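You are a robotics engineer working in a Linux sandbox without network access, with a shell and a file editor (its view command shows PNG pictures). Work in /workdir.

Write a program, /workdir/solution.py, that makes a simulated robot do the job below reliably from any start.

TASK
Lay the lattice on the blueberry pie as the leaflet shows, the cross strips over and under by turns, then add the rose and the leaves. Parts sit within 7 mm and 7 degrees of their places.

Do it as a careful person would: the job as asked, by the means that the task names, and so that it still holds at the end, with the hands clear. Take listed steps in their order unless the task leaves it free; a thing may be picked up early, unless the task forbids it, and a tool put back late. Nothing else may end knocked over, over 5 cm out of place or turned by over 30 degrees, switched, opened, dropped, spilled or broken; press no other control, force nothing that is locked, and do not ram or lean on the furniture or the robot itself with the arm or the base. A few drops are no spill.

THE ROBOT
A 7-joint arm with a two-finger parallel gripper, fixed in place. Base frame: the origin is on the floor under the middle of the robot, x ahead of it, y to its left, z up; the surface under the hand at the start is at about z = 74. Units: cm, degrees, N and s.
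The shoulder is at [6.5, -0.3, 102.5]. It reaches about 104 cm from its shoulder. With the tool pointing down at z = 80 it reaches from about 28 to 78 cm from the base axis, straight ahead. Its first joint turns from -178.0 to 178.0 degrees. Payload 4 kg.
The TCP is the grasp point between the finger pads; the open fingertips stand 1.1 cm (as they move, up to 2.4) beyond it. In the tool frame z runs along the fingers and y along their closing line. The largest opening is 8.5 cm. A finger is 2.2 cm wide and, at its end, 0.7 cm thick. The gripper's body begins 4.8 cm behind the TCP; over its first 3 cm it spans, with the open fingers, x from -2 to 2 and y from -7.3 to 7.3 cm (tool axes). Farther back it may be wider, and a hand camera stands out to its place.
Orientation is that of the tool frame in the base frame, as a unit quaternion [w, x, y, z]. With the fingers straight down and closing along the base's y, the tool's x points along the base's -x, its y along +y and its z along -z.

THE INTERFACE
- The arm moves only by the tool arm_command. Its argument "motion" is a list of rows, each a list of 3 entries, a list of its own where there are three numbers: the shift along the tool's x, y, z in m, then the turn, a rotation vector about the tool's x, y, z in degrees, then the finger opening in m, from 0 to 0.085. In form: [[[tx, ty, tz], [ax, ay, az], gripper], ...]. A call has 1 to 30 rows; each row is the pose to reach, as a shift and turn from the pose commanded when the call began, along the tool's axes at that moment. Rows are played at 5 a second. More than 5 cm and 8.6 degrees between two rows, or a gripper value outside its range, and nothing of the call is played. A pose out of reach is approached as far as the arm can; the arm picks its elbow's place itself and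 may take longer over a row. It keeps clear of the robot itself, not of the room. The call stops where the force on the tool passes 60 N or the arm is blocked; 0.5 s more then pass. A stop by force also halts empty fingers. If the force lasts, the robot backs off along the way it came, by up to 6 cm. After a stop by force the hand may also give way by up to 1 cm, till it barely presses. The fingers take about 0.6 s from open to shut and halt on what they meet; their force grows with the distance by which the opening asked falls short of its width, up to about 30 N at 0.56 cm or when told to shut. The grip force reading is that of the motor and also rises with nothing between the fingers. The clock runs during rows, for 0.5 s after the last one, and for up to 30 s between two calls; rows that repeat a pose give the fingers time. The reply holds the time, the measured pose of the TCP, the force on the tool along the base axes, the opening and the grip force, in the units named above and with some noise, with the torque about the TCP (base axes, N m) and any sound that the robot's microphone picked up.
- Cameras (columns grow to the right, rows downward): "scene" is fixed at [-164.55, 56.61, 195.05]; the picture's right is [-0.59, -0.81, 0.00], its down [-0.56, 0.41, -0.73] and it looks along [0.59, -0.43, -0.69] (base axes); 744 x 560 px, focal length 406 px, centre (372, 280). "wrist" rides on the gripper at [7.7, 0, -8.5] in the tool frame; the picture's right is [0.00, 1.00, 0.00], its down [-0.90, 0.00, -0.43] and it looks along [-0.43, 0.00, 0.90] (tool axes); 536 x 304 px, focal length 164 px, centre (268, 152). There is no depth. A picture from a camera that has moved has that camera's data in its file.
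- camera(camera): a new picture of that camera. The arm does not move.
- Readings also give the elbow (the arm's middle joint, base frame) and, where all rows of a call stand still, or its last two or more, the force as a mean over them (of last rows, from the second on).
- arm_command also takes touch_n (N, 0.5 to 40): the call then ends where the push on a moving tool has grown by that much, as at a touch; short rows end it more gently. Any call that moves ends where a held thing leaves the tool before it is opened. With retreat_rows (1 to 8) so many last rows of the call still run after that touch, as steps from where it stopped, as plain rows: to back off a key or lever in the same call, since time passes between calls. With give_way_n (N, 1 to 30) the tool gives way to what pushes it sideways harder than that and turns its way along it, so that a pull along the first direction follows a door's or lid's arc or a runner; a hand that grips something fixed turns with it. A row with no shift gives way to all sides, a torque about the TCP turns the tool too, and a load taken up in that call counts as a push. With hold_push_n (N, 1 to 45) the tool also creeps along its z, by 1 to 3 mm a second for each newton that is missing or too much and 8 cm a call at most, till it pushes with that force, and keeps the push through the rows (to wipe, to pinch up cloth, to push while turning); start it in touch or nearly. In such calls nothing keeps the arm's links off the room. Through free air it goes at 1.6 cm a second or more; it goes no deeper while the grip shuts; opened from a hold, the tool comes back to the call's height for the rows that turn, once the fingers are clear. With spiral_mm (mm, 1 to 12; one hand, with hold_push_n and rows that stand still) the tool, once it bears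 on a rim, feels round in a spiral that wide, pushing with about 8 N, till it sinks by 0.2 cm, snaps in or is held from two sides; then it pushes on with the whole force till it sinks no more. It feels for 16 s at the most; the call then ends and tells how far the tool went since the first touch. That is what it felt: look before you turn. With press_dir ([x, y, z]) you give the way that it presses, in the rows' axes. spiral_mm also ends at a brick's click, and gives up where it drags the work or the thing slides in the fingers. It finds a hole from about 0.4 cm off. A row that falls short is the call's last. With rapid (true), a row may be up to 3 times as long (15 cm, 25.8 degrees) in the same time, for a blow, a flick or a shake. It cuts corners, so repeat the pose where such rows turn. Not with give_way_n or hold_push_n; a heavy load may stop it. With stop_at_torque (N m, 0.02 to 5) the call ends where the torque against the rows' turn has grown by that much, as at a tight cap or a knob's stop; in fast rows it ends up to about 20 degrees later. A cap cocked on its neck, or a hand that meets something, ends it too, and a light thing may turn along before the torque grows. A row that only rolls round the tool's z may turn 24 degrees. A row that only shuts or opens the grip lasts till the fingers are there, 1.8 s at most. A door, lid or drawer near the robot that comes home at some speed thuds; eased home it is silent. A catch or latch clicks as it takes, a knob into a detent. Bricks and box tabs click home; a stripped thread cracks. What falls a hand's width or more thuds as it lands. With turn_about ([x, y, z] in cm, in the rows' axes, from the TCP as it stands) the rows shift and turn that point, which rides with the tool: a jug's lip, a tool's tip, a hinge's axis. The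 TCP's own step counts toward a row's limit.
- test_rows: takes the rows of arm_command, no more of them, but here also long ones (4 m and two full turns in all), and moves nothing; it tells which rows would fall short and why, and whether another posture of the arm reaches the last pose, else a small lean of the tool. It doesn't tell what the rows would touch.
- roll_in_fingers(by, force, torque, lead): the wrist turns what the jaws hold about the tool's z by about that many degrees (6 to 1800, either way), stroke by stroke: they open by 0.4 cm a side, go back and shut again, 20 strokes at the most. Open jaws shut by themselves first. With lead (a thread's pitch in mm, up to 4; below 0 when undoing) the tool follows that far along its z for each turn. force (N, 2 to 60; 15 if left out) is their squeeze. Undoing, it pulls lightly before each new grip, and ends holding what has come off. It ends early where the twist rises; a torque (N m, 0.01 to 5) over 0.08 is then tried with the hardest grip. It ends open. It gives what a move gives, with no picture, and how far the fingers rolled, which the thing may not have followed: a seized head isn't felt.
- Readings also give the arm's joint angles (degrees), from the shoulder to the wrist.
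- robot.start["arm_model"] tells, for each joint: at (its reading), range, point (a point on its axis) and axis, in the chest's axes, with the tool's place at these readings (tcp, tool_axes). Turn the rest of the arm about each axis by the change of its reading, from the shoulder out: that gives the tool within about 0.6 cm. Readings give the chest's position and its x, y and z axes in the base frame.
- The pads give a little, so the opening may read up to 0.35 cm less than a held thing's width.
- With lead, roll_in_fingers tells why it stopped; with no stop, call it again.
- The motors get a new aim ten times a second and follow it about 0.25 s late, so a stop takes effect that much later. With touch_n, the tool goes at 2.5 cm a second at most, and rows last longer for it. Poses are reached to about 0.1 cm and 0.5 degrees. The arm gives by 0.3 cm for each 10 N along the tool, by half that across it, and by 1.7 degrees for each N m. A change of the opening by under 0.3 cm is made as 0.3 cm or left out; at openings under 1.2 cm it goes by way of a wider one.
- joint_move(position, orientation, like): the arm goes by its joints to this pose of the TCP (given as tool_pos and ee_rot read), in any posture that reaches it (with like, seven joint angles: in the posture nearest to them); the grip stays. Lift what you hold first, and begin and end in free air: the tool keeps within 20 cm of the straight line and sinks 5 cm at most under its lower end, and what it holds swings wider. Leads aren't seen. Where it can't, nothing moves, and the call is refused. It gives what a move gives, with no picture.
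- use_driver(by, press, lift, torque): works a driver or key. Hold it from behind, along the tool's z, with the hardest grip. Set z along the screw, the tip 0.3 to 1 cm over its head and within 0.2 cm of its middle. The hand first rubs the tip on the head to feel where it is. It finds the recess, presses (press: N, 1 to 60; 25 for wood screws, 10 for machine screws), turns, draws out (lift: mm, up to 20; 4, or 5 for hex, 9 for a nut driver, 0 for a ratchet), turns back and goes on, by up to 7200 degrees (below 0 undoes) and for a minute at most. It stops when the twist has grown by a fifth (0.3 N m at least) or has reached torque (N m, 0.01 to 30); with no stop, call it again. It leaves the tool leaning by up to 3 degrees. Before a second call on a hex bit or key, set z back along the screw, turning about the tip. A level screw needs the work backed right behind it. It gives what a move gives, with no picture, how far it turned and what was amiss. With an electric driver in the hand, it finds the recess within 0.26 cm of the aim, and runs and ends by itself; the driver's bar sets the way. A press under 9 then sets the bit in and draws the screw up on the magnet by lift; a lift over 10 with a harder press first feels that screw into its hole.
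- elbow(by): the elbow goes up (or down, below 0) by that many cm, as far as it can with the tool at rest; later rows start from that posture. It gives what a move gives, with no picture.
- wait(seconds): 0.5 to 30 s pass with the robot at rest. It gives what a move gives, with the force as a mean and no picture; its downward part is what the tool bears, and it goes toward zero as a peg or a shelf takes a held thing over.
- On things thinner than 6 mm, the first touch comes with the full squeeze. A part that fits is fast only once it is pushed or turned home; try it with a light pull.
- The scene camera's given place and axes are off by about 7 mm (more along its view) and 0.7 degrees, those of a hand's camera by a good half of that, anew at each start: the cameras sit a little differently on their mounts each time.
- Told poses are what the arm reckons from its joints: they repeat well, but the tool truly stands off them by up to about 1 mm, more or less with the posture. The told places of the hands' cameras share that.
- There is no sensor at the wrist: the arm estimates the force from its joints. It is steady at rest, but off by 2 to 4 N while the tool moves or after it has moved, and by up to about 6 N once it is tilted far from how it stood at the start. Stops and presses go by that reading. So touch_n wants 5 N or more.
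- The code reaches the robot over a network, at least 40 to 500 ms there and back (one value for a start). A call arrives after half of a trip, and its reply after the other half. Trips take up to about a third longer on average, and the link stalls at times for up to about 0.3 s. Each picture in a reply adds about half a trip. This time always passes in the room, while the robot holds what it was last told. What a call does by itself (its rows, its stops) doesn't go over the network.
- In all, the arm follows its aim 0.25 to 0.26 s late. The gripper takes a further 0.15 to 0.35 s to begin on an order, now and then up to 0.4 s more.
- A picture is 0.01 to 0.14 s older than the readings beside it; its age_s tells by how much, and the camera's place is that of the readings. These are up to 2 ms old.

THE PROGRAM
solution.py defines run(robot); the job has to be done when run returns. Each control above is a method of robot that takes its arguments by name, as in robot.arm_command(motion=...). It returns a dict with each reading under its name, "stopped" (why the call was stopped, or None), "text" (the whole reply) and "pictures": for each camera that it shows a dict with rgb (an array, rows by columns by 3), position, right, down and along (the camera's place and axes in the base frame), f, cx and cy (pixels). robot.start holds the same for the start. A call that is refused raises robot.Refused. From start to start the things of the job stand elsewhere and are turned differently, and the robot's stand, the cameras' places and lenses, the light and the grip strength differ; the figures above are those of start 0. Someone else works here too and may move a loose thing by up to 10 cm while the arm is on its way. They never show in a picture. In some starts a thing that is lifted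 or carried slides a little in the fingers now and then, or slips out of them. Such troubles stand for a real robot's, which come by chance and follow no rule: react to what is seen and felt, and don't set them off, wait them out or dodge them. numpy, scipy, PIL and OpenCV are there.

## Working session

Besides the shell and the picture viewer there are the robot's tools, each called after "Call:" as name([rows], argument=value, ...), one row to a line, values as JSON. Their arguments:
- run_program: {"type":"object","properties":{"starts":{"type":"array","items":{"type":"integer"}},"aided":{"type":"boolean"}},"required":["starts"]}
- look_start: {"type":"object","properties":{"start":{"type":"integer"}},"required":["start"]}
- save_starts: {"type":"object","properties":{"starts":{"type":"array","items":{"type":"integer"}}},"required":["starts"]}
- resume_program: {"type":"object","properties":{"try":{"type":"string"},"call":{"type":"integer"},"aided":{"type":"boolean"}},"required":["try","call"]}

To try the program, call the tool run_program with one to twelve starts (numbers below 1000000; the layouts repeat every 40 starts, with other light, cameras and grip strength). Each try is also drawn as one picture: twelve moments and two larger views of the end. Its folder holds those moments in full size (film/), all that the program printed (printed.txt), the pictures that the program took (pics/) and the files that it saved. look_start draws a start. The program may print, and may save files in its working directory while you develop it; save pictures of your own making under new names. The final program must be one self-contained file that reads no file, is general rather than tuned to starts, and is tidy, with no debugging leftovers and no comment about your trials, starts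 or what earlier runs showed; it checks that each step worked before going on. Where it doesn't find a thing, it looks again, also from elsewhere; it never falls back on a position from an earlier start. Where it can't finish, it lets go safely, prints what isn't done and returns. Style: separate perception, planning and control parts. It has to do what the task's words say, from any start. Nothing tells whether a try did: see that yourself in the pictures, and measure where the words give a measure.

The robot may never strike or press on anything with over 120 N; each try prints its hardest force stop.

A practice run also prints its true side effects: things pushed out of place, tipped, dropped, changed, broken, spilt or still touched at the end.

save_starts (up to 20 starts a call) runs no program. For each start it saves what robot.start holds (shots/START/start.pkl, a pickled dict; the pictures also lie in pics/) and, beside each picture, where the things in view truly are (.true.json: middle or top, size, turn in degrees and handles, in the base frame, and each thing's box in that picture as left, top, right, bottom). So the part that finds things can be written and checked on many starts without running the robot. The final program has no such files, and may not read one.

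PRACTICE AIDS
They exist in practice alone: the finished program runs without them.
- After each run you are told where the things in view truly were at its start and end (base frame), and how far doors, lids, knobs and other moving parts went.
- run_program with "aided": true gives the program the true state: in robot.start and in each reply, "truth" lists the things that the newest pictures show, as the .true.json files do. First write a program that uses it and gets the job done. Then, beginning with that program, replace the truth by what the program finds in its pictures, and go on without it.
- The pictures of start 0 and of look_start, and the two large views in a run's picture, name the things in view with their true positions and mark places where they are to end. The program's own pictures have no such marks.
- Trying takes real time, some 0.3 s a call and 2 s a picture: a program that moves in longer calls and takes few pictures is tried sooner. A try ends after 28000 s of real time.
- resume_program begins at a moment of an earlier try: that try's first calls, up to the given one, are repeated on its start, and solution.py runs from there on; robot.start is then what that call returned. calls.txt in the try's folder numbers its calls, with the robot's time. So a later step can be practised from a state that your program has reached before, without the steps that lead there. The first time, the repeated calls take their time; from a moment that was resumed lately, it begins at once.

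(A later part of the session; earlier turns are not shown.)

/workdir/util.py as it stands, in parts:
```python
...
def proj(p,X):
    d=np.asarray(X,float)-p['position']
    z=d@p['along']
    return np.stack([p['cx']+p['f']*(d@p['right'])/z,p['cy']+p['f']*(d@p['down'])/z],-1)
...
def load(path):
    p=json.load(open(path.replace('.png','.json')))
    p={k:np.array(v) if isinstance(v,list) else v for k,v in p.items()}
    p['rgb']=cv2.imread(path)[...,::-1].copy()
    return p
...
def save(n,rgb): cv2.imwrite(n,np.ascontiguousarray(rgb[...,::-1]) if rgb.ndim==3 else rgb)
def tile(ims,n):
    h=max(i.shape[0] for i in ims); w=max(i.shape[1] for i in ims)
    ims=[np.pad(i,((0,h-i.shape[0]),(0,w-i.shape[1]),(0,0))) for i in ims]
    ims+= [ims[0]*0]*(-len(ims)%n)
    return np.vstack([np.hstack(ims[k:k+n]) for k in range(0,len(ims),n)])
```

```bash
cd /workdir; cat src/e_job.py; cat mk.sh; cat util.py; cat restock.py; cat lv.py
```

```text
# ======================================================================================
# The job
# ======================================================================================

ATTEMPTS = 9  # moves of one part, corrections included
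BUMPS = 3     # times that the fingers may land on something on their way down to one part


class Job:
    """Lays the parts one by one, and looks before and after each step."""

    def __init__(self, robot):
        self.robot, self.arm = robot, Arm(robot)
        self.pie = None
        self.bench = None  # the pie's first pose; the leaflet stands behind it
        self.waiting = []  # parts seen on the racks and the counter
        self.done = []     # places that hold their part
        self.bumps = 0     # on the way down to the present part

    def laid(self):
        return [Thing(place.kind, place.pose(self.pie.pose)) for place in self.done]

    def known(self, but=None):
        return [self.pie] + self.laid() + [thing for thing in self.waiting if thing is not but]

    # ---- finding things

    def find_pie(self, view):
        """Rough pose of the pie, its y toward the robot; where this view doesn't show it, look all round."""
        bearings = [20, 60, 100, 60, 20, -20, -60]  # in short steps, which keep clear of the robot
        while (pose := spot_pie(view)) is None:
            if not bearings:
                raise Trouble("the pie is not to be seen")
            bearing = bearings.pop(0)
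            view = self.arm.look(viewpoint(42 * direction(bearing), bearing + 180, 106, self.arm.hand.tilt), 106)
        return facing(pose, azimuth(pose) + 90)

    def survey(self):
        """Find the pie and the waiting parts, and calibrate the camera on them."""
        arm = self.arm
        view = arm.view_of(self.robot.start["pictures"]["wrist"])
        balance_colours(arm.camera, view)
        pose = spot_pie(view)
        arm.unwind(Hand(arm.hand.position, azimuth(arm.hand.position) + 180) if pose is None
                   else overview(facing(pose, azimuth(pose) + 90)))
        for _ in range(5):
            view = arm.look()
            balance_colours(arm.camera, view)
            self.pie = Thing(PIE, self.find_pie(view))
            if distance(overview(self.pie.pose).position, view.tool_position) < 4:
                self.bench = self.pie.pose
                rack_views = [arm.look(hand) for hand in rack_viewpoints(self.bench)]
                views = [view] + [arm.look(hand) for hand in pie_viewpoints(self.bench)]
                self.waiting = self.take_stock([view], (LONG, SHORT))
                calibrate(arm.camera, views + rack_views, [self.pie] + self.waiting)
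                if all(agreement(seen, self.pie) > 0.6 for seen in views):
                    self.waiting += self.take_stock(views + rack_views, (LEAF, ROSE))
                    return
                arm.camera.mount = np.zeros(6)
            arm.travel(overview(self.pie.pose))
        raise Trouble("the pie cannot be measured")

    def clear_of_leaflet(self, thing):
        """The leaflet shows printed pastry, its edges look like strips, and the hand must not run into it."""
        x, y, _ = to_local(self.bench, thing.pose[:3])
        leeway = -2.5 if thing.kind.is_strip else 5.0 if abs(x) > LEAFLET_HALF_WIDTH else 0.0
        return -y < LEAFLET_BACK + leeway

    def spot(self, view, kinds, z, radius, least_seen):
        things = spot_parts(view, kinds, z, self.pie.pose, radius, least_seen)
        return [thing for thing in things if self.clear_of_leaflet(thing)]

    def take_stock(self, views, kinds):
        """The parts of these kinds that lie on the racks or, like the rose, on the counter.

        They are spotted in the first view, and all views have a say in what kind each one is."""
        views, stock = [view.without([self.pie]) for view in views], []
        for thing in self.spot(views[0], kinds, RAIL_Z + 0.5, 48, 0.75):
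            x, y, _, yaw = thing.pose[:4]
            fits = [fit_pose(views, kind, flat_pose(x, y, (TABLE_Z if kind is ROSE else RAIL_Z) + kind.height, yaw),
                             level_spread(kind)) for kind in kinds]
            stock.append(max(fits, key=lambda fit: fit.support + 0.1 * (fit.kind is thing.kind)))
        return [fit for fit in stock if fit.support > 0.75 and distance(fit.pose, self.pie.pose) > CRUST_RADIUS]

    def pie_stays(self, view, covering):
        """Whether the pie still stands where it did; if not, it is found anew."""
        old = self.pie.pose
        near = fit_pose([view.without(self.laid() + covering)], PIE, old, level_spread(PIE))
        if near.bears_out(old, shift=0.25, turn=1.0):
            return True
        view = self.arm.look(overview(old), height=95)  # the crimps all look alike, so the handles must show
        whole = fit_pose([view], PIE, facing(self.find_pie(view), old[3]), level_spread(PIE))
        self.pie.pose = near.pose if near.bears_out(whole.pose, shift=0.8, turn=3.0) else whole.pose
        return False

    def look_at(self, part):
        return self.arm.look(looking_hand(part, self.known()), opening=part.kind.width + APPROACH)

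    def locate(self, place, part, untouched):
        """The exact pose of a part for this place: where it is expected, near there, or else by a search."""
        if part is None:
            return self.search(place.kind, self.pie.pose)
        view = self.look_at(part)
        if distance(part.pose, self.pie.pose) < FILLING_RADIUS and not self.pie_stays(view, [part]):
            part = Thing(part.kind, place.pose(self.pie.pose))
            view = self.look_at(part)
        fit = measure([view], part.kind, [part.pose], level_spread(part.kind), self.known())
        if fit.support > 0.7 and (place.is_met(fit.pose, self.pie.pose)
                                  or untouched and distance(fit.pose, part.pose) < 1.0):
            return fit
        found = self.examine(fit, view) if fit.support > 0.4 else None
        return found or self.search(part.kind, part.pose)

    def examine(self, guess, sighting):
        """Measure a part that may lie anyhow, from above and from the side; None if it is no such part."""
        kind = guess.kind
        for _ in range(3):
            views = [self.look_at(guess)] + [self.arm.look(hand) for hand in side_steps(kind, self.arm.hand)]
            fit = measure(views, kind, guesses_in_depth(sighting, guess), loose_spread(kind), self.known())
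            if fit.support < 0.35 or not self.clear_of_leaflet(fit):
                return None
            if distance(fit.pose, guess.pose) < 1.5 and abs(fit.pose[3] - guess.pose[3]) < 8:
                break
            guess, sighting = fit, views[0]
        if fit.support < 0.65 or not is_plausible(views[0], fit):
            return None
        fit.pose[5] *= abs(fit.pose[5]) > 8.5 and fit.support > 0.9  # any other roll is noise
        return fit

    def candidates(self, view, kind):
        """What might be a part of this kind, on the pie or round it, and is not accounted for."""
        rest = view.without([thing for thing in self.known() if thing.kind.colour == kind.colour])
        lattice = max([CRUST_Z] + [thing.pose[2] for thing in self.laid() if thing.kind.is_strip])
        around = self.spot(rest, (kind,), RAIL_Z + 0.5, 52, 0.4)
        return (self.spot(rest, (kind,), lattice + 0.3, 15, 0.25)
                + [thing for thing in around if distance(thing.pose, self.pie.pose) > CRUST_RADIUS])

    def search(self, kind, hint):
        """Look for a part that was moved or dropped; if none shows, take one from the stock, whatever it passed for."""
        refuted = []
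        for hand in lookouts(self.pie.pose, hint):
            view = self.arm.look(hand, opening=8.5)
            if distance(hand.position, self.pie.pose) < 5 and not self.pie_stays(view, []):
                view = self.arm.look(hand)
            self.waiting = [thing for thing in self.waiting if not is_gone(view, thing)]
            guesses = [guess for guess in self.candidates(view, kind) if grasps(guess, [])
                       and sum(distance(guess.pose, spot) < 2 for spot in refuted) < 2]
            for guess in sorted(guesses, key=lambda thing: distance(thing.pose, hint))[:3]:
                if found := self.examine(guess, view):
                    return found
                refuted.append(guess.pose)
        alike = [thing for thing in self.waiting if thing.kind.colour == kind.colour]
        for thing in sorted(alike, key=lambda thing: (thing.kind is not kind, distance(thing.pose, hint))):
            self.waiting.remove(thing)
            guess = Thing(kind, thing.pose)
            if found := self.examine(guess, self.look_at(guess)):
                return found
            self.waiting.append(thing)
        raise Trouble(f"no {kind.name} is to be found")

    def choose(self, place):
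        """Take a part for this place out of the stock: the nearest strip, or the hardest leaf to reach."""
        target = place.pose(self.pie.pose)
        parts = sorted((part for part in self.waiting if part.kind is place.kind),
                       key=lambda part: -distance(part.pose, SHOULDER) if part.kind is LEAF
                       else distance(part.pose, target))
        free = (part for part in parts if plan_grasp(part, target, self.known(but=part)))
        part = next(itertools.chain(free, parts), None)
        self.waiting = [thing for thing in self.waiting if thing is not part]
        return part

    # ---- moving things

    def put_in_place(self, place, part):
        """Move a part till a look shows it on its place."""
        self.bumps = 0
        for attempt in range(ATTEMPTS + 1):
            self.arm.keep_posture()
            part = self.locate(place, part, untouched=attempt == 0)
            if place.is_met(part.pose, self.pie.pose, slack=1.0 if attempt < 3 else 1.3):
                self.done.append(place)
                return
            if attempt < ATTEMPTS:
                part = self.advance(place, part, firmer=0.02 if attempt else 0.0)
        raise Trouble(f"the {place.name} will not stay on its place")

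    def advance(self, place, part, firmer):
        """One move toward filling the place; gives the spot where the part should be looked for next."""
        target = place.pose(self.pie.pose)
        if grasp := plan_grasp(part, target, self.known()):
            return self.transfer(place, part, grasp, firmer)
        if not self.make_room(part, target):
            self.waiting.append(part)
            raise Trouble(f"the fingers cannot get at the {part.kind.name}")
        return part

    def make_room(self, part, target):
        """Shove a part that is hemmed in, or else a waiting strip that it lies against; tells whether one moved."""
        view = self.arm.look()
        neighbours = [thing for thing in self.waiting if thing.kind.is_strip and distance(thing.pose, part.pose) < 12]
        for strip in neighbours:
            fit = measure([view], strip.kind, [strip.pose], level_spread(strip.kind), self.known(but=strip) + [part])
            strip.pose = fit.pose if fit.support > 0.7 else strip.pose
        for strip in [part] * part.kind.is_strip + neighbours:
            others = self.known(but=strip) + [part] * (strip is not part)
            if not plan_grasp(strip, target, others) and (shove := plan_shove(strip, target, others)):
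                self.shove(strip, *shove)
                return True
        return False

    def straddle(self, grasp):
        """Bring the open fingers down on both sides of a part; tells whether they got deep enough."""
        arm = self.arm
        if abs(grasp.opening - arm.opening) > 0.1:
            arm.grip(grasp.opening)
        if arm.lower(grasp.hand):
            return True
        arm.rise(0.2)
        if grasp.depth - (arm.hand.position[2] - grasp.hand.position[2]) > 0.2:
            return True
        self.bumps += 1
        if self.bumps == BUMPS:
            raise Trouble("the fingers keep landing on something")
        return False

    def shove(self, strip, hold, shift):
        """Slide a strip sideways between fingers that don't squeeze it."""
        arm = self.arm
        if self.straddle(hold):
            arm.grip(strip.kind.width + 0.08)
            before = arm.hand
            arm.move(before.shifted(shift), step=0.3, touch_n=6)
            arm.grip(hold.opening)
            strip.pose = strip.pose + np.r_[arm.hand.position - before.position, 0, 0, 0]

    def transfer(self, place, part, grasp, firmer):
        """Take the part and lay it on its place; where that can't be done, it is set down again."""
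        arm = self.arm
        if not self.straddle(grasp):
            return part
        arm.grip(grasp.pinch - firmer)
        source = arm.hand
        try:
            return self.carry(place, part)
        except (Trouble, self.robot.Refused):
            arm.travel(source.shifted(CARRY * UP))
            arm.lower(source)
            raise
        finally:
            arm.grip(part.kind.width + RELEASE)

    def carry(self, place, part):
        """Bring the gripped part down onto its place, unless it is lost on the way."""
        arm, kind = self.arm, part.kind
        held = held_pose(kind, part.pose, arm.hand)
        droop = kind.length / 2 * abs(np.sin(np.radians(part.pose[4])))
        height = max(self.laying_hand(place, held).position[2], arm.hand.position[2]) + CARRY + droop
        if distance(part.pose, place.pose(self.pie.pose)) > 4:
            held = self.check_hold(arm.look(arm.hand.at_height(height), height), kind, held)
            if held is None:
                return part
        for _ in range(4):
            hand = self.laying_hand(place, held)
            # Drawn back a little, a strip shows its end against the counter.
            view = arm.look(hand.shifted(CARRY * UP - 2.5 * kind.is_strip * direction(hand.heading)), height)
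            if self.pie_stays(view, [Thing(kind, arm.hand.pose_in_world(held))]):
                break
        else:
            raise Trouble("the pie does not stand still")
        held = self.check_hold(view, kind, held)
        if held is not None:
            arm.lower(self.laying_hand(place, held))
        return Thing(kind, place.pose(self.pie.pose))

    def laying_hand(self, place, held):
        hand = laying_hand(place.kind, held, place.pose(self.pie.pose), self.known())
        if hand is None:
            raise Trouble(f"the place of the {place.name} is out of reach")
        return hand

    def check_hold(self, view, kind, held):
        """The part's pose in the tool's axes, or None where the fingers are empty."""
        hand = self.arm.hand
        pose = find_in_hand(view, kind, hand.pose_in_world(held), self.known())
        return None if pose is None else hand.pose_in_hand(pose)

    # ---- the whole

    def review(self):
        """Look the pie over once more; places whose part is no longer right are taken off the done list."""
        views = [self.arm.look(hand, opening=8.5) for hand in pie_viewpoints(self.pie.pose)]
        if not self.pie_stays(views[-1], []):
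            views = [self.arm.look(hand) for hand in pie_viewpoints(self.pie.pose)]
        laid, wrong = self.laid(), []
        for place, part in zip(self.done, laid):
            others = [thing for thing in [self.pie] + laid
                      if thing is not part and (part.kind.is_strip or thing.kind.colour == "glaze")]
            spread = level_spread(part.kind) * [not part.kind.is_strip, 1, 1, 1, 1, 1]
            fit = fit_pose([view.without(others) for view in views], part.kind, part.pose, spread)
            if fit.support < 0.5 or not place.is_met(fit.pose, self.pie.pose, slack=1.6):
                wrong.append(place)
        self.done = [place for place in self.done if place not in wrong]
        return wrong

    def decorate(self, place, part):
        """A decoration that fails doesn't hold up the others."""
        try:
            self.put_in_place(place, part)
        except Trouble as trouble:
            print(f"Leaving out a {place.name}: {trouble}.")

    def work(self, places):
        self.survey()
        for place in places:
            step = self.put_in_place if place.kind.is_strip else self.decorate
            step(place, self.choose(place))
        for place in self.review():
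            if not place.kind.is_strip:
                self.decorate(place, Thing(place.kind, place.pose(self.pie.pose)))

    def withdraw(self):
        self.arm.move(self.arm.hand.at_height(max(self.arm.hand.position[2], 98)))


def run(robot):
    job, places = Job(robot), leaflet_places()
    try:
        job.work(places)
    except (Trouble, robot.Refused) as trouble:
        print(f"Stopped: {trouble}.")
    job.withdraw()
    missing = [f"{place.name} at ({place.x:.1f}, {place.y:.1f})" for place in places if place not in job.done]
    print("Not done: " + ", ".join(missing) if missing else "The lattice, the rose and the leaves are in place.")
# usage: sh mk.sh [fault-file]   (practice build)
cat src/a_head.py src/b_perc.py src/c_plan.py src/d_ctl.py > perc.py
cat perc.py src/e_job.py > job.py
python3 - "$1" <<'P'
import sys
h=open('src/z_dev.py').read().replace('#FAULTS',open(sys.argv[1]).read() if sys.argv[1] else '')
open('solution.py','w').write(open('job.py').read()+h)
P
python3 -c "import solution"
import pickle,json,cv2,numpy as np
def start(i): return pickle.load(open(f'shots/{i}/start.pkl','rb'))
def ray(p,u,v):
    d=np.array(p['along'])+np.array(p['right'])*(u-p['cx'])/p['f']+np.array(p['down'])*(v-p['cy'])/p['f']
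    return np.array(p['position']),d
def hit(p,u,v,z):
    o,d=ray(p,u,v); return o+d*(z-o[2])/d[2]
def proj(p,X):
    d=np.asarray(X,float)-p['position']
    z=d@p['along']
    return np.stack([p['cx']+p['f']*(d@p['right'])/z,p['cy']+p['f']*(d@p['down'])/z],-1)
def tri(rays):
    A=np.zeros((3,3));b=np.zeros(3)
    for o,d in rays:
        d=d/np.linalg.norm(d);M=np.eye(3)-np.outer(d,d);A+=M;b+=M@o
    return np.linalg.solve(A,b)
def load(path):
    p=json.load(open(path.replace('.png','.json')))
    p={k:np.array(v) if isinstance(v,list) else v for k,v in p.items()}
    p['rgb']=cv2.imread(path)[...,::-1].copy()
    return p
def warp(p,O,ex,ey,w,h,res,interp=cv2.INTER_CUBIC):
    u,v=np.meshgrid(np.arange(int(w/res))*res,np.arange(int(h/res))*res)
    X=np.asarray(O,float)+u[...,None]*np.asarray(ex,float)+v[...,None]*np.asarray(ey,float)
    q=proj(p,X).astype(np.float32)-0.5
    return cv2.remap(p['rgb'],q[...,0],q[...,1],interp)
def save(n,rgb): cv2.imwrite(n,np.ascontiguousarray(rgb[...,::-1]) if rgb.ndim==3 else rgb)
def tile(ims,n):
    h=max(i.shape[0] for i in ims); w=max(i.shape[1] for i in ims)
    ims=[np.pad(i,((0,h-i.shape[0]),(0,w-i.shape[1]),(0,0))) for i in ims]
    ims+= [ims[0]*0]*(-len(ims)%n)
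    return np.vstack([np.hstack(ims[k:k+n]) for k in range(0,len(ims),n)])
# replay the survey's stock taking on logged views
import sys,pickle,glob,numpy as np
import job
from job import *
def load(d):
    L=pickle.load(open(f'{d}/log.pkl','rb')); cam=Camera(L['mount'],L['gains'])
    V=[View(v['picture'],cam,v['pos'],v['axes'],v['opening']) for v in L['views'][:8]]
    j=Job.__new__(Job); j.pie=Thing(PIE,L['pie']); j.bench=L['pie']; j.done=[]; j.waiting=[]
    return L,V,j
if __name__=='__main__':
  for d in sys.argv[1:]:
    L,V,j=load(d); print(d)
    truth={(t['name'],tuple(t['centre'])) for v in L['views'][:7] for t in v['truth'] or []}
    for kinds,views in (((LONG,SHORT),V[1:2]),((LEAF,ROSE),V[1:7])):
        vs=[v.without([j.pie]) for v in views]
        for thing in spot_parts(vs[0],kinds,RAIL_Z+.5,j.pie.pose,55,.75):
            x,y,_,yaw=thing.pose[:4]
            fits=[fit_pose(vs,k,flat_pose(x,y,(TABLE_Z if k is ROSE else RAIL_Z)+k.height,yaw),level_spread(k)) for k in kinds]
            f=max(fits,key=lambda f:f.support+.1*(f.kind is thing.kind))
            t=min(truth,key=lambda t:distance(t[1],f.pose)); real=distance(t[1],f.pose)<1.5
            if not real or f.support<.88: print('  ',f.kind.name,to_local(j.pie.pose,f.pose[:3])[:2].round(1),'sup %.2f/%d'%(f.support,f.in_sight),t[0] if real else 'FALSE')
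import pickle,numpy as np,cv2
from perc import *
from util import save,tile
def load_run(d):
    L=pickle.load(open(f'runs/{d}/log.pkl','rb')); cam=Camera(L['mount'],L['gains'])
    L['V']=lambda i: View(L['views'][i]['picture'],cam,L['views'][i]['pos'],L['views'][i]['axes'],L['views'][i]['opening'])
    return L
def flat(v,centre,z,half,cell,yaw=0):
    s=np.arange(-half,half,cell); a,b=np.meshgrid(s,-s)
    P=np.array([*centre[:2],z])+a[...,None]*direction(yaw)+b[...,None]*direction(yaw+90)
    q=v.project(P).astype(np.float32)
    return np.clip(cv2.remap(v.rgb*v.camera.gains.astype(np.float32),q[...,0],q[...,1],cv2.INTER_CUBIC),0,255).astype(np.uint8)
```

View /workdir/runs/039_start39/film.png

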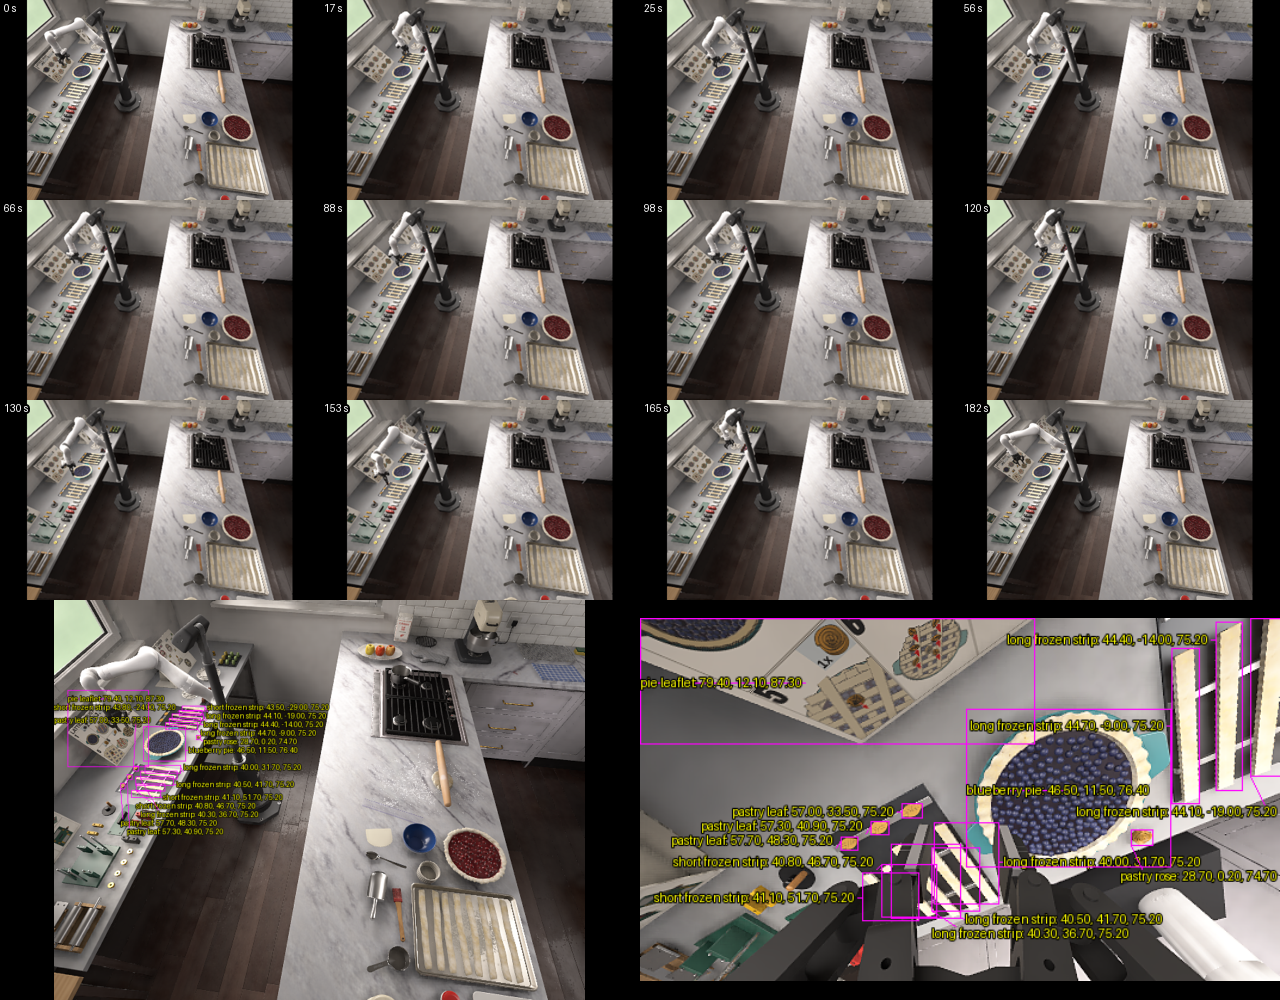

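```bash
cd /workdir; python3 -c "
from util import *
import glob
fs=sorted(glob.glob('runs/039_start39/pics/*_wrist.png'))
ims=[load(f)['rgb'] for f in fs[:12]]
save('t39.png',tile(ims,3))
"; cat runs/039_start39/calls.txt | head -30; cat runs/039_start39/pics/003_wrist.json
```

```text
1 8.8 s joint_move
2 9.0 s camera
3 10.7 s arm_command
4 10.9 s camera
5 13.4 s arm_command
6 13.6 s camera
7 16.9 s arm_command
8 17.1 s camera
9 21.1 s arm_command
10 21.4 s camera
11 25.4 s arm_command
12 25.6 s camera
13 29.8 s arm_command
14 30.1 s camera
15 46.4 s arm_command
16 46.6 s camera
17 55.6 s arm_command
18 55.8 s camera
19 65.9 s arm_command
20 66.1 s camera
21 78.0 s arm_command
22 78.2 s camera
23 88.3 s arm_command
24 88.5 s camera
25 98.3 s arm_command
26 98.6 s camera
27 110.4 s arm_command
28 110.7 s camera
29 120.0 s arm_command
30 120.2 s camera
{"position": [51.97, 11.93, 114.24], "right": [0.0007, -1.0, 0.0028], "down": [-0.9016, 0.0007, 0.4325], "along": [-0.4325, -0.0028, -0.9016], "f": 163.6, "cx": 268.0, "cy": 152.0, "age_s": 0.035}
```

View /workdir/t39.png

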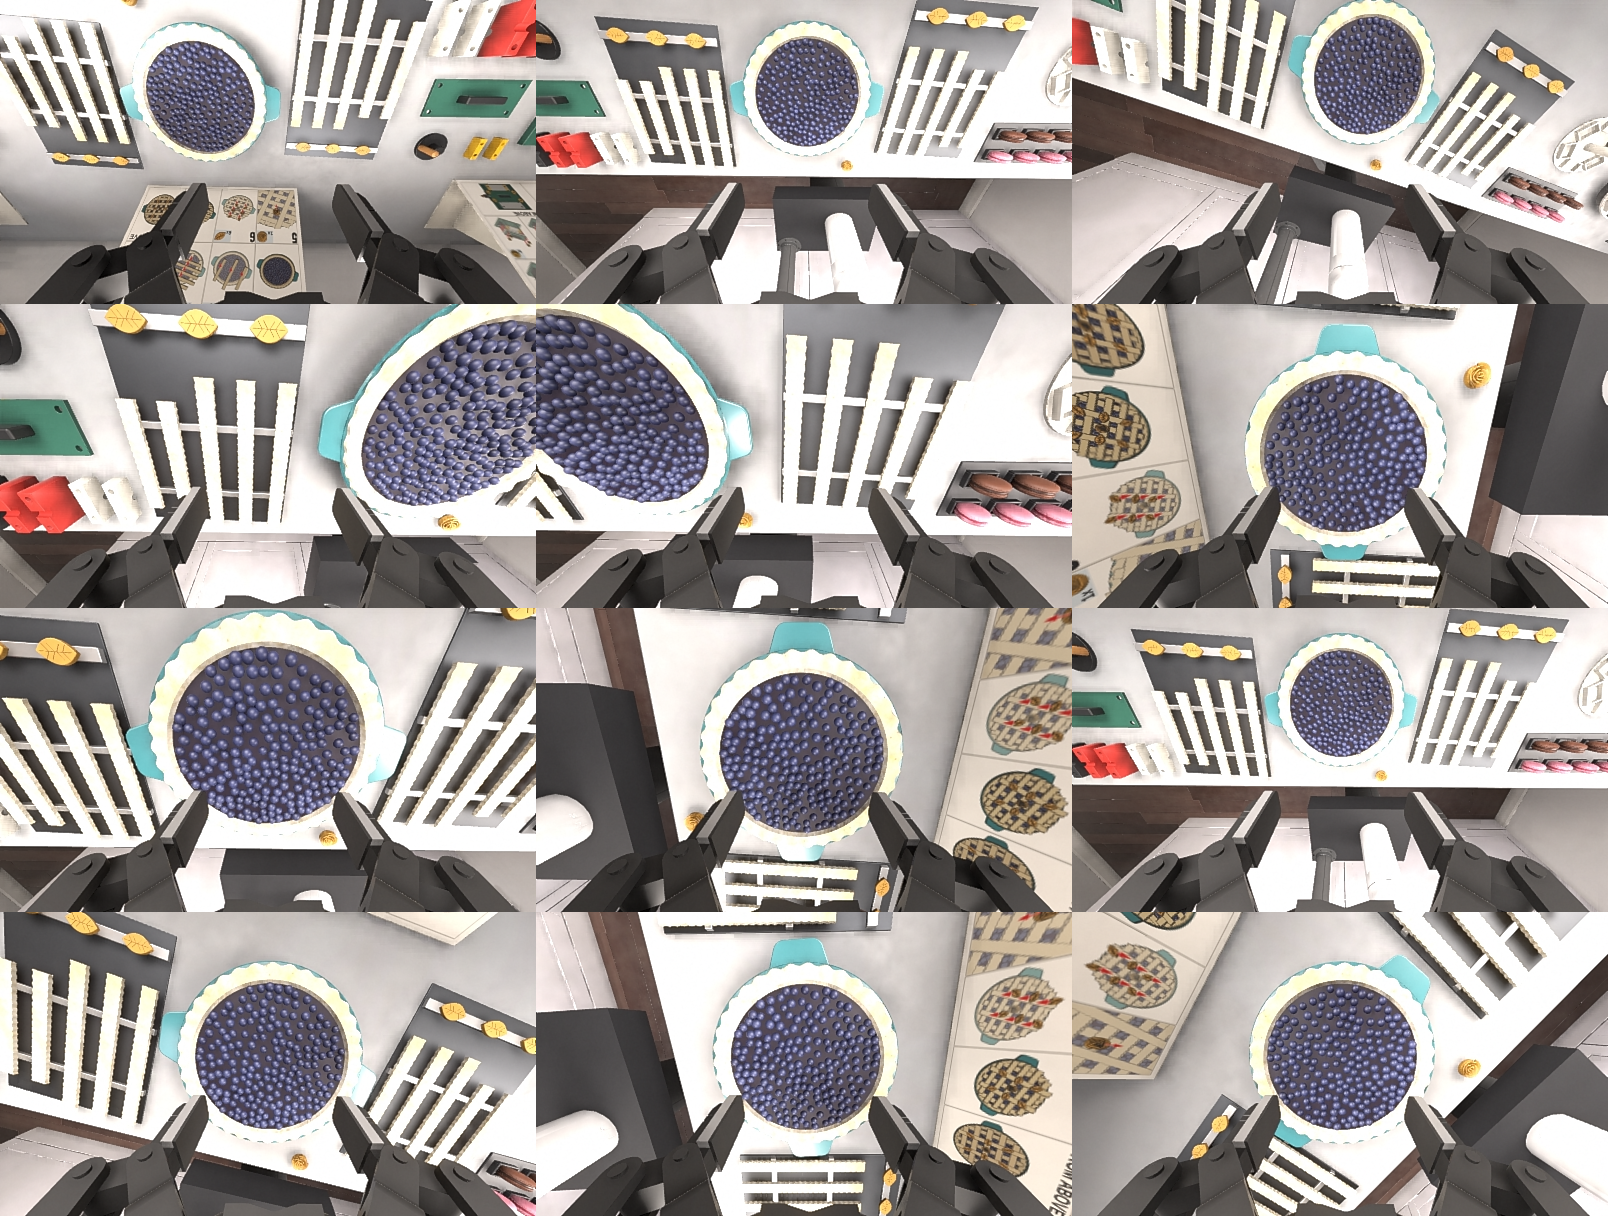

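```bash
cd /workdir; ls shots | wc -l; ls shots | tr '\n' ' '; ls runs | wc -l; ls shots/39 shots/39/pics; cat shots/39/pics/*wrist.true.json | head -c 1200; cat src/z_dev.py
```

```text
100
0 1 10 100 101 102 103 104 105 106 107 108 109 11 12 120 121 123 124 125 126 127 128 129 13 130 14 15 16 17 18 19 2 3 4 5 500000 500001 500002 500003 500004 500005 500006 500007 500008 500009 500010 500011 500012 500013 500014 500015 500016 500017 500018 500019 6 7 700010 700011 700012 700013 700014 700015 700016 700017 700018 700019 700020 700021 700022 700023 700024 700025 700026 700027 700028 700029 8 9 9000 9001 9002 9003 9004 9005 9006 9007 9008 9009 9020 9021 9022 9023 9024 9025 9026 9027 9028 9029 181


# ---- practice harness ----
import pickle, time, traceback, contextlib, sys
_LOG = dict(truth=None, views=[], events=[], n=0, t=0, notes=[])
def _true(kind, pose):
    T = [t for t in _LOG['truth'] or [] if kind.name.split()[0] in t['name'] and 'leaflet' not in t['name']]
    if not T: return None, None
    t = min(T, key=lambda t: np.linalg.norm(np.array(t['centre']) - pose[:3]))
    c = np.array(t['centre']); c[2] = sum(t['foot_top_z']) / 2 + kind.height / 2
    return np.r_[to_local(pose, c), 0 if kind.is_round else wrap(t['yaw'] - pose[3], 180)], t
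def _err(kind, pose):
    e, t = _true(kind, pose)
    return 'true ?' if e is None else 'true %.2f %.2f %.2f %.1f t%d' % (*e, t['tilt'])
def _p(pose): return '[' + ' '.join('%.2f' % x for x in pose) + ']'
class _Spy:
    def __init__(s, r): s.r = r; s.start = r.start; s.Refused = r.Refused
    def __getattr__(s, name):
        def call(**kw):
            r = getattr(s.r, name)(**kw); _LOG['n'] += 1
            if 'truth' in r: _LOG['truth'] = r['truth']
            if r.get('stopped'): print('   STOP call', _LOG['n'], r['stopped'][:90], r.get('tool_pos')); _LOG['notes'].append('stop')
            extra = [k for k in r if 'sound' in k or 'heard' in k]
            if extra: print('   SOUND', [r[k] for k in extra])
            if 'joint angles' in r: _LOG.setdefault('joints', []).append(r['joint angles']); _LOG['t'] = r['time_s']; _LOG['f'] = r['grasp_force']
            return r
        return call
def _wrap(owner, name, after):
    inner = getattr(owner, name)
    def outer(*a, **k):
        r = inner(*a, **k); after(r, *a, **k); return r
    setattr(owner, name, outer)
def _before(owner, name, before):
    inner = getattr(owner, name)
    def outer(*a, **k):
        before(*a, **k); return inner(*a, **k)
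    setattr(owner, name, outer)
def _on_view(v, arm, picture):
    v.index = len(_LOG['views'])
    _LOG['views'].append(dict(picture=picture, pos=v.tool_position, axes=v.tool_axes, opening=v.opening, truth=_LOG['truth'], call=_LOG['n']))
    _LOG['camera'] = arm.camera
_wrap(Arm, 'view_of', _on_view)
def _on_read(arm, reply, trust):
    if trust < 1:
        w, x, y, z = reply['ee_rot']
        d = (np.linalg.norm(reply['tool_pos'] - arm._aim), np.degrees((Rotation.from_quat([x, y, z, w]) * arm._turn.inv()).magnitude()))
        _LOG.setdefault('dev', []).append(d)
        if d[0] > .5 or d[1] > 1.5: print('   SHORT %.2f %.2f' % d); _LOG['notes'].append('short')
_before(Arm, '_read', _on_read)
_before(Arm, 'unwind', lambda a, h: _LOG['n'] and (print('   UNWIND', a.joints), _LOG['notes'].append('unwind')))
_measure = measure
def measure(views, kind, guesses, spread, others):
    f = _measure(views, kind, guesses, spread, others)
    if sys._getframe(1).f_code.co_name != 'find_in_hand':
        print('   %s #%s %s sup %.2f/%d %s' % (sys._getframe(1).f_code.co_name, ','.join(str(v.index) for v in views), _p(f.pose), f.support, f.in_sight, _err(kind, f.pose)))
        _LOG['events'].append((sys._getframe(1).f_code.co_name, [v.index for v in views], kind.name, f.pose, guesses, [(o.kind.name, o.pose) for o in others]))
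    return f
_find_in_hand = find_in_hand
def find_in_hand(view, kind, expected, others):
    p = _find_in_hand(view, kind, expected, others)
    print('   hand #%d %s | exp %s f%.1f' % (view.index, 'LOST' if p is None else 'same' if p is expected else 'SLID ' + _p(p - expected), _err(kind, expected), _LOG['f']))
    if p is not expected: _LOG['notes'].append('%s@%d' % ('lost' if p is None else 'slid', view.index))
    _LOG['events'].append(('hand', [view.index], kind.name, p, [expected], [(o.kind.name, o.pose) for o in others]))
    return p
_before(Job, 'put_in_place', lambda j, place, part: print('==', place.name, place.kind.name, round(place.x, 1), round(place.y, 1), 'call', _LOG['n'], 't', _LOG['t']))
def _placed(r, j, place, part):
    print('   DONE', _err(place.kind, place.pose(j.pie.pose)))
_wrap(Job, 'put_in_place', _placed)
_before(Job, 'search', lambda j, kind, hint: (print('   SEARCH', _p(hint)), _LOG['notes'].append('search@%d' % len(_LOG['views']))))
_before(Job, 'examine', lambda j, g, v: (print('   EXAMINE', _p(g.pose)), _LOG['notes'].append('exam@%d' % len(_LOG['views']))))
_wrap(Job, 'pie_stays', lambda r, j, v, c: r or (print('   PIE MOVED', _p(j.pie.pose)), _LOG['notes'].append('pie@%d' % v.index)))
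_wrap(Job, 'review', lambda r, j: print('review', [(p.name, p.x, p.y) for p in r]))
_wrap(Job, 'spot', lambda r, j, v, kinds, z, *a: print('   spot #%d z%.1f' % (v.index, z), [(t.kind.name[:2], *t.pose[[0, 1, 3]].round().astype(int).tolist()) for t in r][:10]))
def _surveyed(r, j):
    print('mount', _p(j.arm.camera.mount), 'pie', _p(j.pie.pose), 'stock', ''.join(t.kind.name[:2] for t in j.waiting), 'views', len(_LOG['views'])); _LOG['job'] = j; _LOG['pie'] = j.pie.pose
_wrap(Job, 'survey', _surveyed)
_plan_grasp = plan_grasp
def plan_grasp(part, target, obstacles):
    g = _plan_grasp(part, target, obstacles)
    if g and sys._getframe(1).f_code.co_name == 'advance':
        print('   grasp tilt %.0f twist %.0f stretch %.1f depth %.2f open %.1f pinch %.2f' % (g.hand.tilt, g.hand.twist, g.hand.stretch, g.depth, g.opening, g.pinch))
    return g
_before(Job, 'shove', lambda j, s, h, by: (print('   SHOVE', _p(by), 'at', _p(to_local(s.pose, h.hand.position)), 'open %.2f depth %.2f' % (h.opening, h.depth), 'from', _p(to_local(j.pie.pose, s.pose[:3]))), _LOG['notes'].append('shove')))
#FAULTS
_run = run
def run(robot):
    t0 = time.process_time()
    with open('log.txt', 'w') as f, contextlib.redirect_stdout(f):
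        try:
            _run(_Spy(robot))
        except Exception:
            print(traceback.format_exc())
    print(open('log.txt').read().strip().split('\n')[-1][:200])
    j = _LOG.pop('job', None)
    print(' '.join(_LOG['notes'])[:300], '| cpu', round(time.process_time() - t0), 'pics', len(_LOG['views']))
    if j: _LOG['pie'] = j.pie.pose
    cam = _LOG.pop('camera'); _LOG['mount'], _LOG['gains'] = cam.mount, cam.gains
    pickle.dump(_LOG, open('log.pkl', 'wb'))ls: cannot access 'shots/39': No such file or directory
ls: cannot access 'shots/39/pics': No such file or directory
cat: 'shots/39/pics/*wrist.true.json': No such file or directory
```

```bash
cd /workdir; ls shots/0 shots/0/pics; cat shots/0/pics/*wrist.true.json | head -c 900; echo; cat > clipstat.py <<'E'
import glob,json,sys,numpy as np,cv2
from util import *
rows=[]
for d in glob.glob('shots/*'):
    p=load(d+'/pics/000_wrist.png'); T=json.load(open(d+'/pics/000_wrist.true.json'))
    T=T if isinstance(T,list) else T.get('things',T)
    px=[]
    for t in T:
        if 'strip' in t['name']:
            c=np.array(t['centre'],float); c[2]=75.5; a=np.radians(t['yaw'])
            P=c+np.linspace(-7,7,15)[:,None]*[np.cos(a),np.sin(a),0]
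            q=proj(p,P).astype(int); ok=(q[:,0]>=0)&(q[:,0]<536)&(q[:,1]>=0)&(q[:,1]<180)
            px+=list(p['rgb'][q[ok,1],q[ok,0]])
    px=np.array(px)
    if len(px)<10: continue
    rows.append((np.percentile(px[:,2],75),d,np.percentile(px,75,axis=0),(px.min(1)>240).mean()))
rows.sort(key=lambda r:-r[0])
print(len(rows))
for r in rows[:int(sys.argv[1])]+rows[-5:]: print(r[1:])
E
python3 clipstat.py 15
```

```text
shots/0:
pics
start.pkl

shots/0/pics:
000_scene.json
000_scene.png
000_scene.true.json
000_wrist.json
000_wrist.png
000_wrist.true.json
{"time_s": 0.0, "things": [{"name": "short frozen strip", "centre": [58.1, 16.9, 75.2], "size": [17.5, 2.2, 0.5], "yaw": 41.0, "tilt": 0, "foot_top_z": [75.0, 75.5], "box": [187, 180, 233, 215]}, {"name": "long frozen strip", "centre": [51.6, 24.4, 75.2], "size": [23.5, 2.2, 0.5], "yaw": 41.0, "tilt": 0, "foot_top_z": [75.0, 75.5], "box": [199, 154, 260, 206]}, {"name": "short frozen strip", "centre": [54.9, 20.7, 75.2], "size": [17.5, 2.2, 0.5], "yaw": 41.0, "tilt": 0, "foot_top_z": [75.0, 75.5], "box": [197, 171, 243, 208]}, {"name": "short frozen strip", "centre": [-0.9, 71.9, 75.2], "size": [17.5, 2.2, 0.5], "yaw": 45.0, "tilt": 0, "foot_top_z": [75.0, 75.5]}, {"name": "long frozen strip", "centre": [48.3, 28.2, 75.2], "size": [23.5, 2.2, 0.5], "yaw": 41.0, "tilt": 0, "foot_top_z": [75.0, 75.5], "box": [211, 144, 271, 198]}, {"name": "long frozen strip", "centre": [45.0, 31.9, 75.2],
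99
('shots/9027', array([255., 255., 255.]), np.float64(0.926829268292683))
('shots/100', array([187., 183., 251.]), np.float64(0.0))
('shots/500016', array([255., 255., 247.]), np.float64(0.5185185185185185))
('shots/10', array([255., 255., 244.]), np.float64(0.29927007299270075))
('shots/500012', array([255.  , 255.  , 234.75]), np.float64(0.14864864864864866))
('shots/106', array([254.5, 246. , 232. ]), np.float64(0.04))
('shots/105', array([246. , 247. , 231.5]), np.float64(0.02666666666666667))
('shots/700028', array([234., 237., 228.]), np.float64(0.0))
('shots/3', array([255., 253., 221.]), np.float64(0.007407407407407408))
('shots/4', array([252.25, 236.5 , 219.25]), np.float64(0.0625))
('shots/12', array([252., 239., 219.]), np.float64(0.0))
('shots/9007', array([247., 238., 216.]), np.float64(0.014492753623188406))
('shots/700020', array([246., 238., 214.]), np.float64(0.0))
('shots/500014', array([255., 248., 213.]), np.float64(0.0))
('shots/9026', array([255.  , 247.  , 210.25]), np.float64(0.0))
('shots/0', array([206., 177., 145.]), np.float64(0.0))
('shots/500006', array([194., 165., 140.]), np.float64(0.0))
('shots/9002', array([167., 156., 139.]), np.float64(0.0))
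('shots/500005', array([210.25, 170.25, 135.25]), np.float64(0.0))
('shots/2', array([167.75, 149.  , 128.  ]), np.float64(0.0))
```

Call:
save_starts(starts=[30000,30001,30002,30003,30004,30005,30006,30007,30008,30009,30010,30011,30012,30013,30014,30015,30016,30017,30018,30019])

```text
shots/30000: start.pkl, pics/000_scene.true.json, pics/000_wrist.true.json
shots/30001: start.pkl, pics/000_scene.true.json, pics/000_wrist.true.json
shots/30002: start.pkl, pics/000_scene.true.json, pics/000_wrist.true.json
shots/30003: start.pkl, pics/000_scene.true.json, pics/000_wrist.true.json
shots/30004: start.pkl, pics/000_scene.true.json, pics/000_wrist.true.json
shots/30005: start.pkl, pics/000_scene.true.json, pics/000_wrist.true.json
shots/30006: start.pkl, pics/000_scene.true.json, pics/000_wrist.true.json
shots/30007: start.pkl, pics/000_scene.true.json, pics/000_wrist.true.json
shots/30008: start.pkl, pics/000_scene.true.json, pics/000_wrist.true.json
shots/30009: start.pkl, pics/000_scene.true.json, pics/000_wrist.true.json
shots/30010: start.pkl, pics/000_scene.true.json, pics/000_wrist.true.json
shots/30011: start.pkl, pics/000_scene.true.json, pics/000_wrist.true.json
shots/30012: start.pkl, pics/000_scene.true.json, pics/000_wrist.true.json
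shots/30013: start.pkl, pics/000_scene.true.json, pics/000_wrist.true.json
shots/30014: start.pkl, pics/000_scene.true.json, pics/000_wrist.true.json
shots/30015: start.pkl, pics/000_scene.true.json, pics/000_wrist.true.json
shots/30016: start.pkl, pics/000_scene.true.json, pics/000_wrist.true.json
shots/30017: start.pkl, pics/000_scene.true.json, pics/000_wrist.true.json
shots/30018: start.pkl, pics/000_scene.true.json, pics/000_wrist.true.json
shots/30019: start.pkl, pics/000_scene.true.json, pics/000_wrist.true.json
```

Call:
save_starts(starts=[30020,30021,30022,30023,30024,30025,30026,30027,30028,30029,30030,30031,30032,30033,30034,30035,30036,30037,30038,30039])

```text
shots/30020: start.pkl, pics/000_scene.true.json, pics/000_wrist.true.json
shots/30021: start.pkl, pics/000_scene.true.json, pics/000_wrist.true.json
shots/30022: start.pkl, pics/000_scene.true.json, pics/000_wrist.true.json
shots/30023: start.pkl, pics/000_scene.true.json, pics/000_wrist.true.json
shots/30024: start.pkl, pics/000_scene.true.json, pics/000_wrist.true.json
shots/30025: start.pkl, pics/000_scene.true.json, pics/000_wrist.true.json
shots/30026: start.pkl, pics/000_scene.true.json, pics/000_wrist.true.json
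shots/30027: start.pkl, pics/000_scene.true.json, pics/000_wrist.true.json
shots/30028: start.pkl, pics/000_scene.true.json, pics/000_wrist.true.json
shots/30029: start.pkl, pics/000_scene.true.json, pics/000_wrist.true.json
shots/30030: start.pkl, pics/000_scene.true.json, pics/000_wrist.true.json
shots/30031: start.pkl, pics/000_scene.true.json, pics/000_wrist.true.json
shots/30032: start.pkl, pics/000_scene.true.json, pics/000_wrist.true.json
shots/30033: start.pkl, pics/000_scene.true.json, pics/000_wrist.true.json
shots/30034: start.pkl, pics/000_scene.true.json, pics/000_wrist.true.json
shots/30035: start.pkl, pics/000_scene.true.json, pics/000_wrist.true.json
shots/30036: start.pkl, pics/000_scene.true.json, pics/000_wrist.true.json
shots/30037: start.pkl, pics/000_scene.true.json, pics/000_wrist.true.json
shots/30038: start.pkl, pics/000_scene.true.json, pics/000_wrist.true.json
shots/30039: start.pkl, pics/000_scene.true.json, pics/000_wrist.true.json
```

Call:
save_starts(starts=[30040,30041,30042,30043,30044,30045,30046,30047,30048,30049,30050,30051,30052,30053,30054,30055,30056,30057,30058,30059])

```text
shots/30040: start.pkl, pics/000_scene.true.json, pics/000_wrist.true.json
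shots/30041: start.pkl, pics/000_scene.true.json, pics/000_wrist.true.json
shots/30042: start.pkl, pics/000_scene.true.json, pics/000_wrist.true.json
shots/30043: start.pkl, pics/000_scene.true.json, pics/000_wrist.true.json
shots/30044: start.pkl, pics/000_scene.true.json, pics/000_wrist.true.json
shots/30045: start.pkl, pics/000_scene.true.json, pics/000_wrist.true.json
shots/30046: start.pkl, pics/000_scene.true.json, pics/000_wrist.true.json
shots/30047: start.pkl, pics/000_scene.true.json, pics/000_wrist.true.json
shots/30048: start.pkl, pics/000_scene.true.json, pics/000_wrist.true.json
shots/30049: start.pkl, pics/000_scene.true.json, pics/000_wrist.true.json
shots/30050: start.pkl, pics/000_scene.true.json, pics/000_wrist.true.json
shots/30051: start.pkl, pics/000_scene.true.json, pics/000_wrist.true.json
shots/30052: start.pkl, pics/000_scene.true.json, pics/000_wrist.true.json
shots/30053: start.pkl, pics/000_scene.true.json, pics/000_wrist.true.json
shots/30054: start.pkl, pics/000_scene.true.json, pics/000_wrist.true.json
shots/30055: start.pkl, pics/000_scene.true.json, pics/000_wrist.true.json
shots/30056: start.pkl, pics/000_scene.true.json, pics/000_wrist.true.json
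shots/30057: start.pkl, pics/000_scene.true.json, pics/000_wrist.true.json
shots/30058: start.pkl, pics/000_scene.true.json, pics/000_wrist.true.json
shots/30059: start.pkl, pics/000_scene.true.json, pics/000_wrist.true.json
```

Call:
save_starts(starts=[30060,30061,30062,30063,30064,30065,30066,30067,30068,30069,30070,30071,30072,30073,30074,30075,30076,30077,30078,30079])

```text
shots/30060: start.pkl, pics/000_scene.true.json, pics/000_wrist.true.json
shots/30061: start.pkl, pics/000_scene.true.json, pics/000_wrist.true.json
shots/30062: start.pkl, pics/000_scene.true.json, pics/000_wrist.true.json
shots/30063: start.pkl, pics/000_scene.true.json, pics/000_wrist.true.json
shots/30064: start.pkl, pics/000_scene.true.json, pics/000_wrist.true.json
shots/30065: start.pkl, pics/000_scene.true.json, pics/000_wrist.true.json
shots/30066: start.pkl, pics/000_scene.true.json, pics/000_wrist.true.json
shots/30067: start.pkl, pics/000_scene.true.json, pics/000_wrist.true.json
shots/30068: start.pkl, pics/000_scene.true.json, pics/000_wrist.true.json
shots/30069: start.pkl, pics/000_scene.true.json, pics/000_wrist.true.json
shots/30070: start.pkl, pics/000_scene.true.json, pics/000_wrist.true.json
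shots/30071: start.pkl, pics/000_scene.true.json, pics/000_wrist.true.json
shots/30072: start.pkl, pics/000_scene.true.json, pics/000_wrist.true.json
shots/30073: start.pkl, pics/000_scene.true.json, pics/000_wrist.true.json
shots/30074: start.pkl, pics/000_scene.true.json, pics/000_wrist.true.json
shots/30075: start.pkl, pics/000_scene.true.json, pics/000_wrist.true.json
shots/30076: start.pkl, pics/000_scene.true.json, pics/000_wrist.true.json
shots/30077: start.pkl, pics/000_scene.true.json, pics/000_wrist.true.json
shots/30078: start.pkl, pics/000_scene.true.json, pics/000_wrist.true.json
shots/30079: start.pkl, pics/000_scene.true.json, pics/000_wrist.true.json
```

```bash
cd /workdir; python3 clipstat.py 22; python3 - <<'E'
import glob,pickle,numpy as np
from util import *
rows=[]
for d in sorted(glob.glob('runs/*')):
    fs=sorted(glob.glob(d+'/pics/*_wrist.png'))
    if len(fs)<6: continue
    v=[(load(f)['rgb'][:180].min(2)>243).mean() for f in fs[1:6]]
    rows.append((np.mean(v),d))
rows.sort(reverse=True); print([(round(a,3),b[5:]) for a,b in rows[:14]])
E
```

```text
178
('shots/9027', array([255., 255., 255.]), np.float64(0.926829268292683))
('shots/100', array([187., 183., 251.]), np.float64(0.0))
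('shots/30045', array([255., 255., 247.]), np.float64(0.41333333333333333))
('shots/500016', array([255., 255., 247.]), np.float64(0.5185185185185185))
('shots/10', array([255., 255., 244.]), np.float64(0.29927007299270075))
('shots/500012', array([255.  , 255.  , 234.75]), np.float64(0.14864864864864866))
('shots/106', array([254.5, 246. , 232. ]), np.float64(0.04))
('shots/105', array([246. , 247. , 231.5]), np.float64(0.02666666666666667))
('shots/30021', array([245., 246., 230.]), np.float64(0.013333333333333334))
('shots/30009', array([255.  , 253.  , 229.75]), np.float64(0.05333333333333334))
('shots/30059', array([255.  , 252.  , 229.25]), np.float64(0.0625))
('shots/700028', array([234., 237., 228.]), np.float64(0.0))
('shots/30046', array([255.  , 251.75, 224.  ]), np.float64(0.031914893617021274))
('shots/30005', array([244.  , 239.  , 223.75]), np.float64(0.0))
('shots/30067', array([227.25, 231.  , 223.25]), np.float64(0.0))
('shots/30006', array([255., 246., 223.]), np.float64(0.008695652173913044))
('shots/3', array([255., 253., 221.]), np.float64(0.007407407407407408))
('shots/4', array([252.25, 236.5 , 219.25]), np.float64(0.0625))
('shots/30056', array([245., 241., 219.]), np.float64(0.0))
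('shots/12', array([252., 239., 219.]), np.float64(0.0))
('shots/9007', array([247., 238., 216.]), np.float64(0.014492753623188406))
('shots/30000', array([252.5, 240. , 214.5]), np.float64(0.0))
('shots/30041', array([165., 163., 144.]), np.float64(0.0))
('shots/500006', array([194., 165., 140.]), np.float64(0.0))
('shots/9002', array([167., 156., 139.]), np.float64(0.0))
('shots/500005', array([210.25, 170.25, 135.25]), np.float64(0.0))
('shots/2', array([167.75, 149.  , 128.  ]), np.float64(0.0))
[(np.float64(0.192), '039_start39'), (np.float64(0.062), '039_start33'), (np.float64(0.007), '037_start9137'), (np.float64(0.004), '038_start12063'), (np.float64(0.003), '038_start12096'), (np.float64(0.003), '038_start12068'), (np.float64(0.002), '039_start38'), (np.float64(0.002), '039_start32'), (np.float64(0.002), '039_start37'), (np.float64(0.001), '037_start9132'), (np.float64(0.001), '039_start36'), (np.float64(0.001), '038_start12008'), (np.float64(0.001), '038_start12023'), (np.float64(0.001), '038_start12013')]
```

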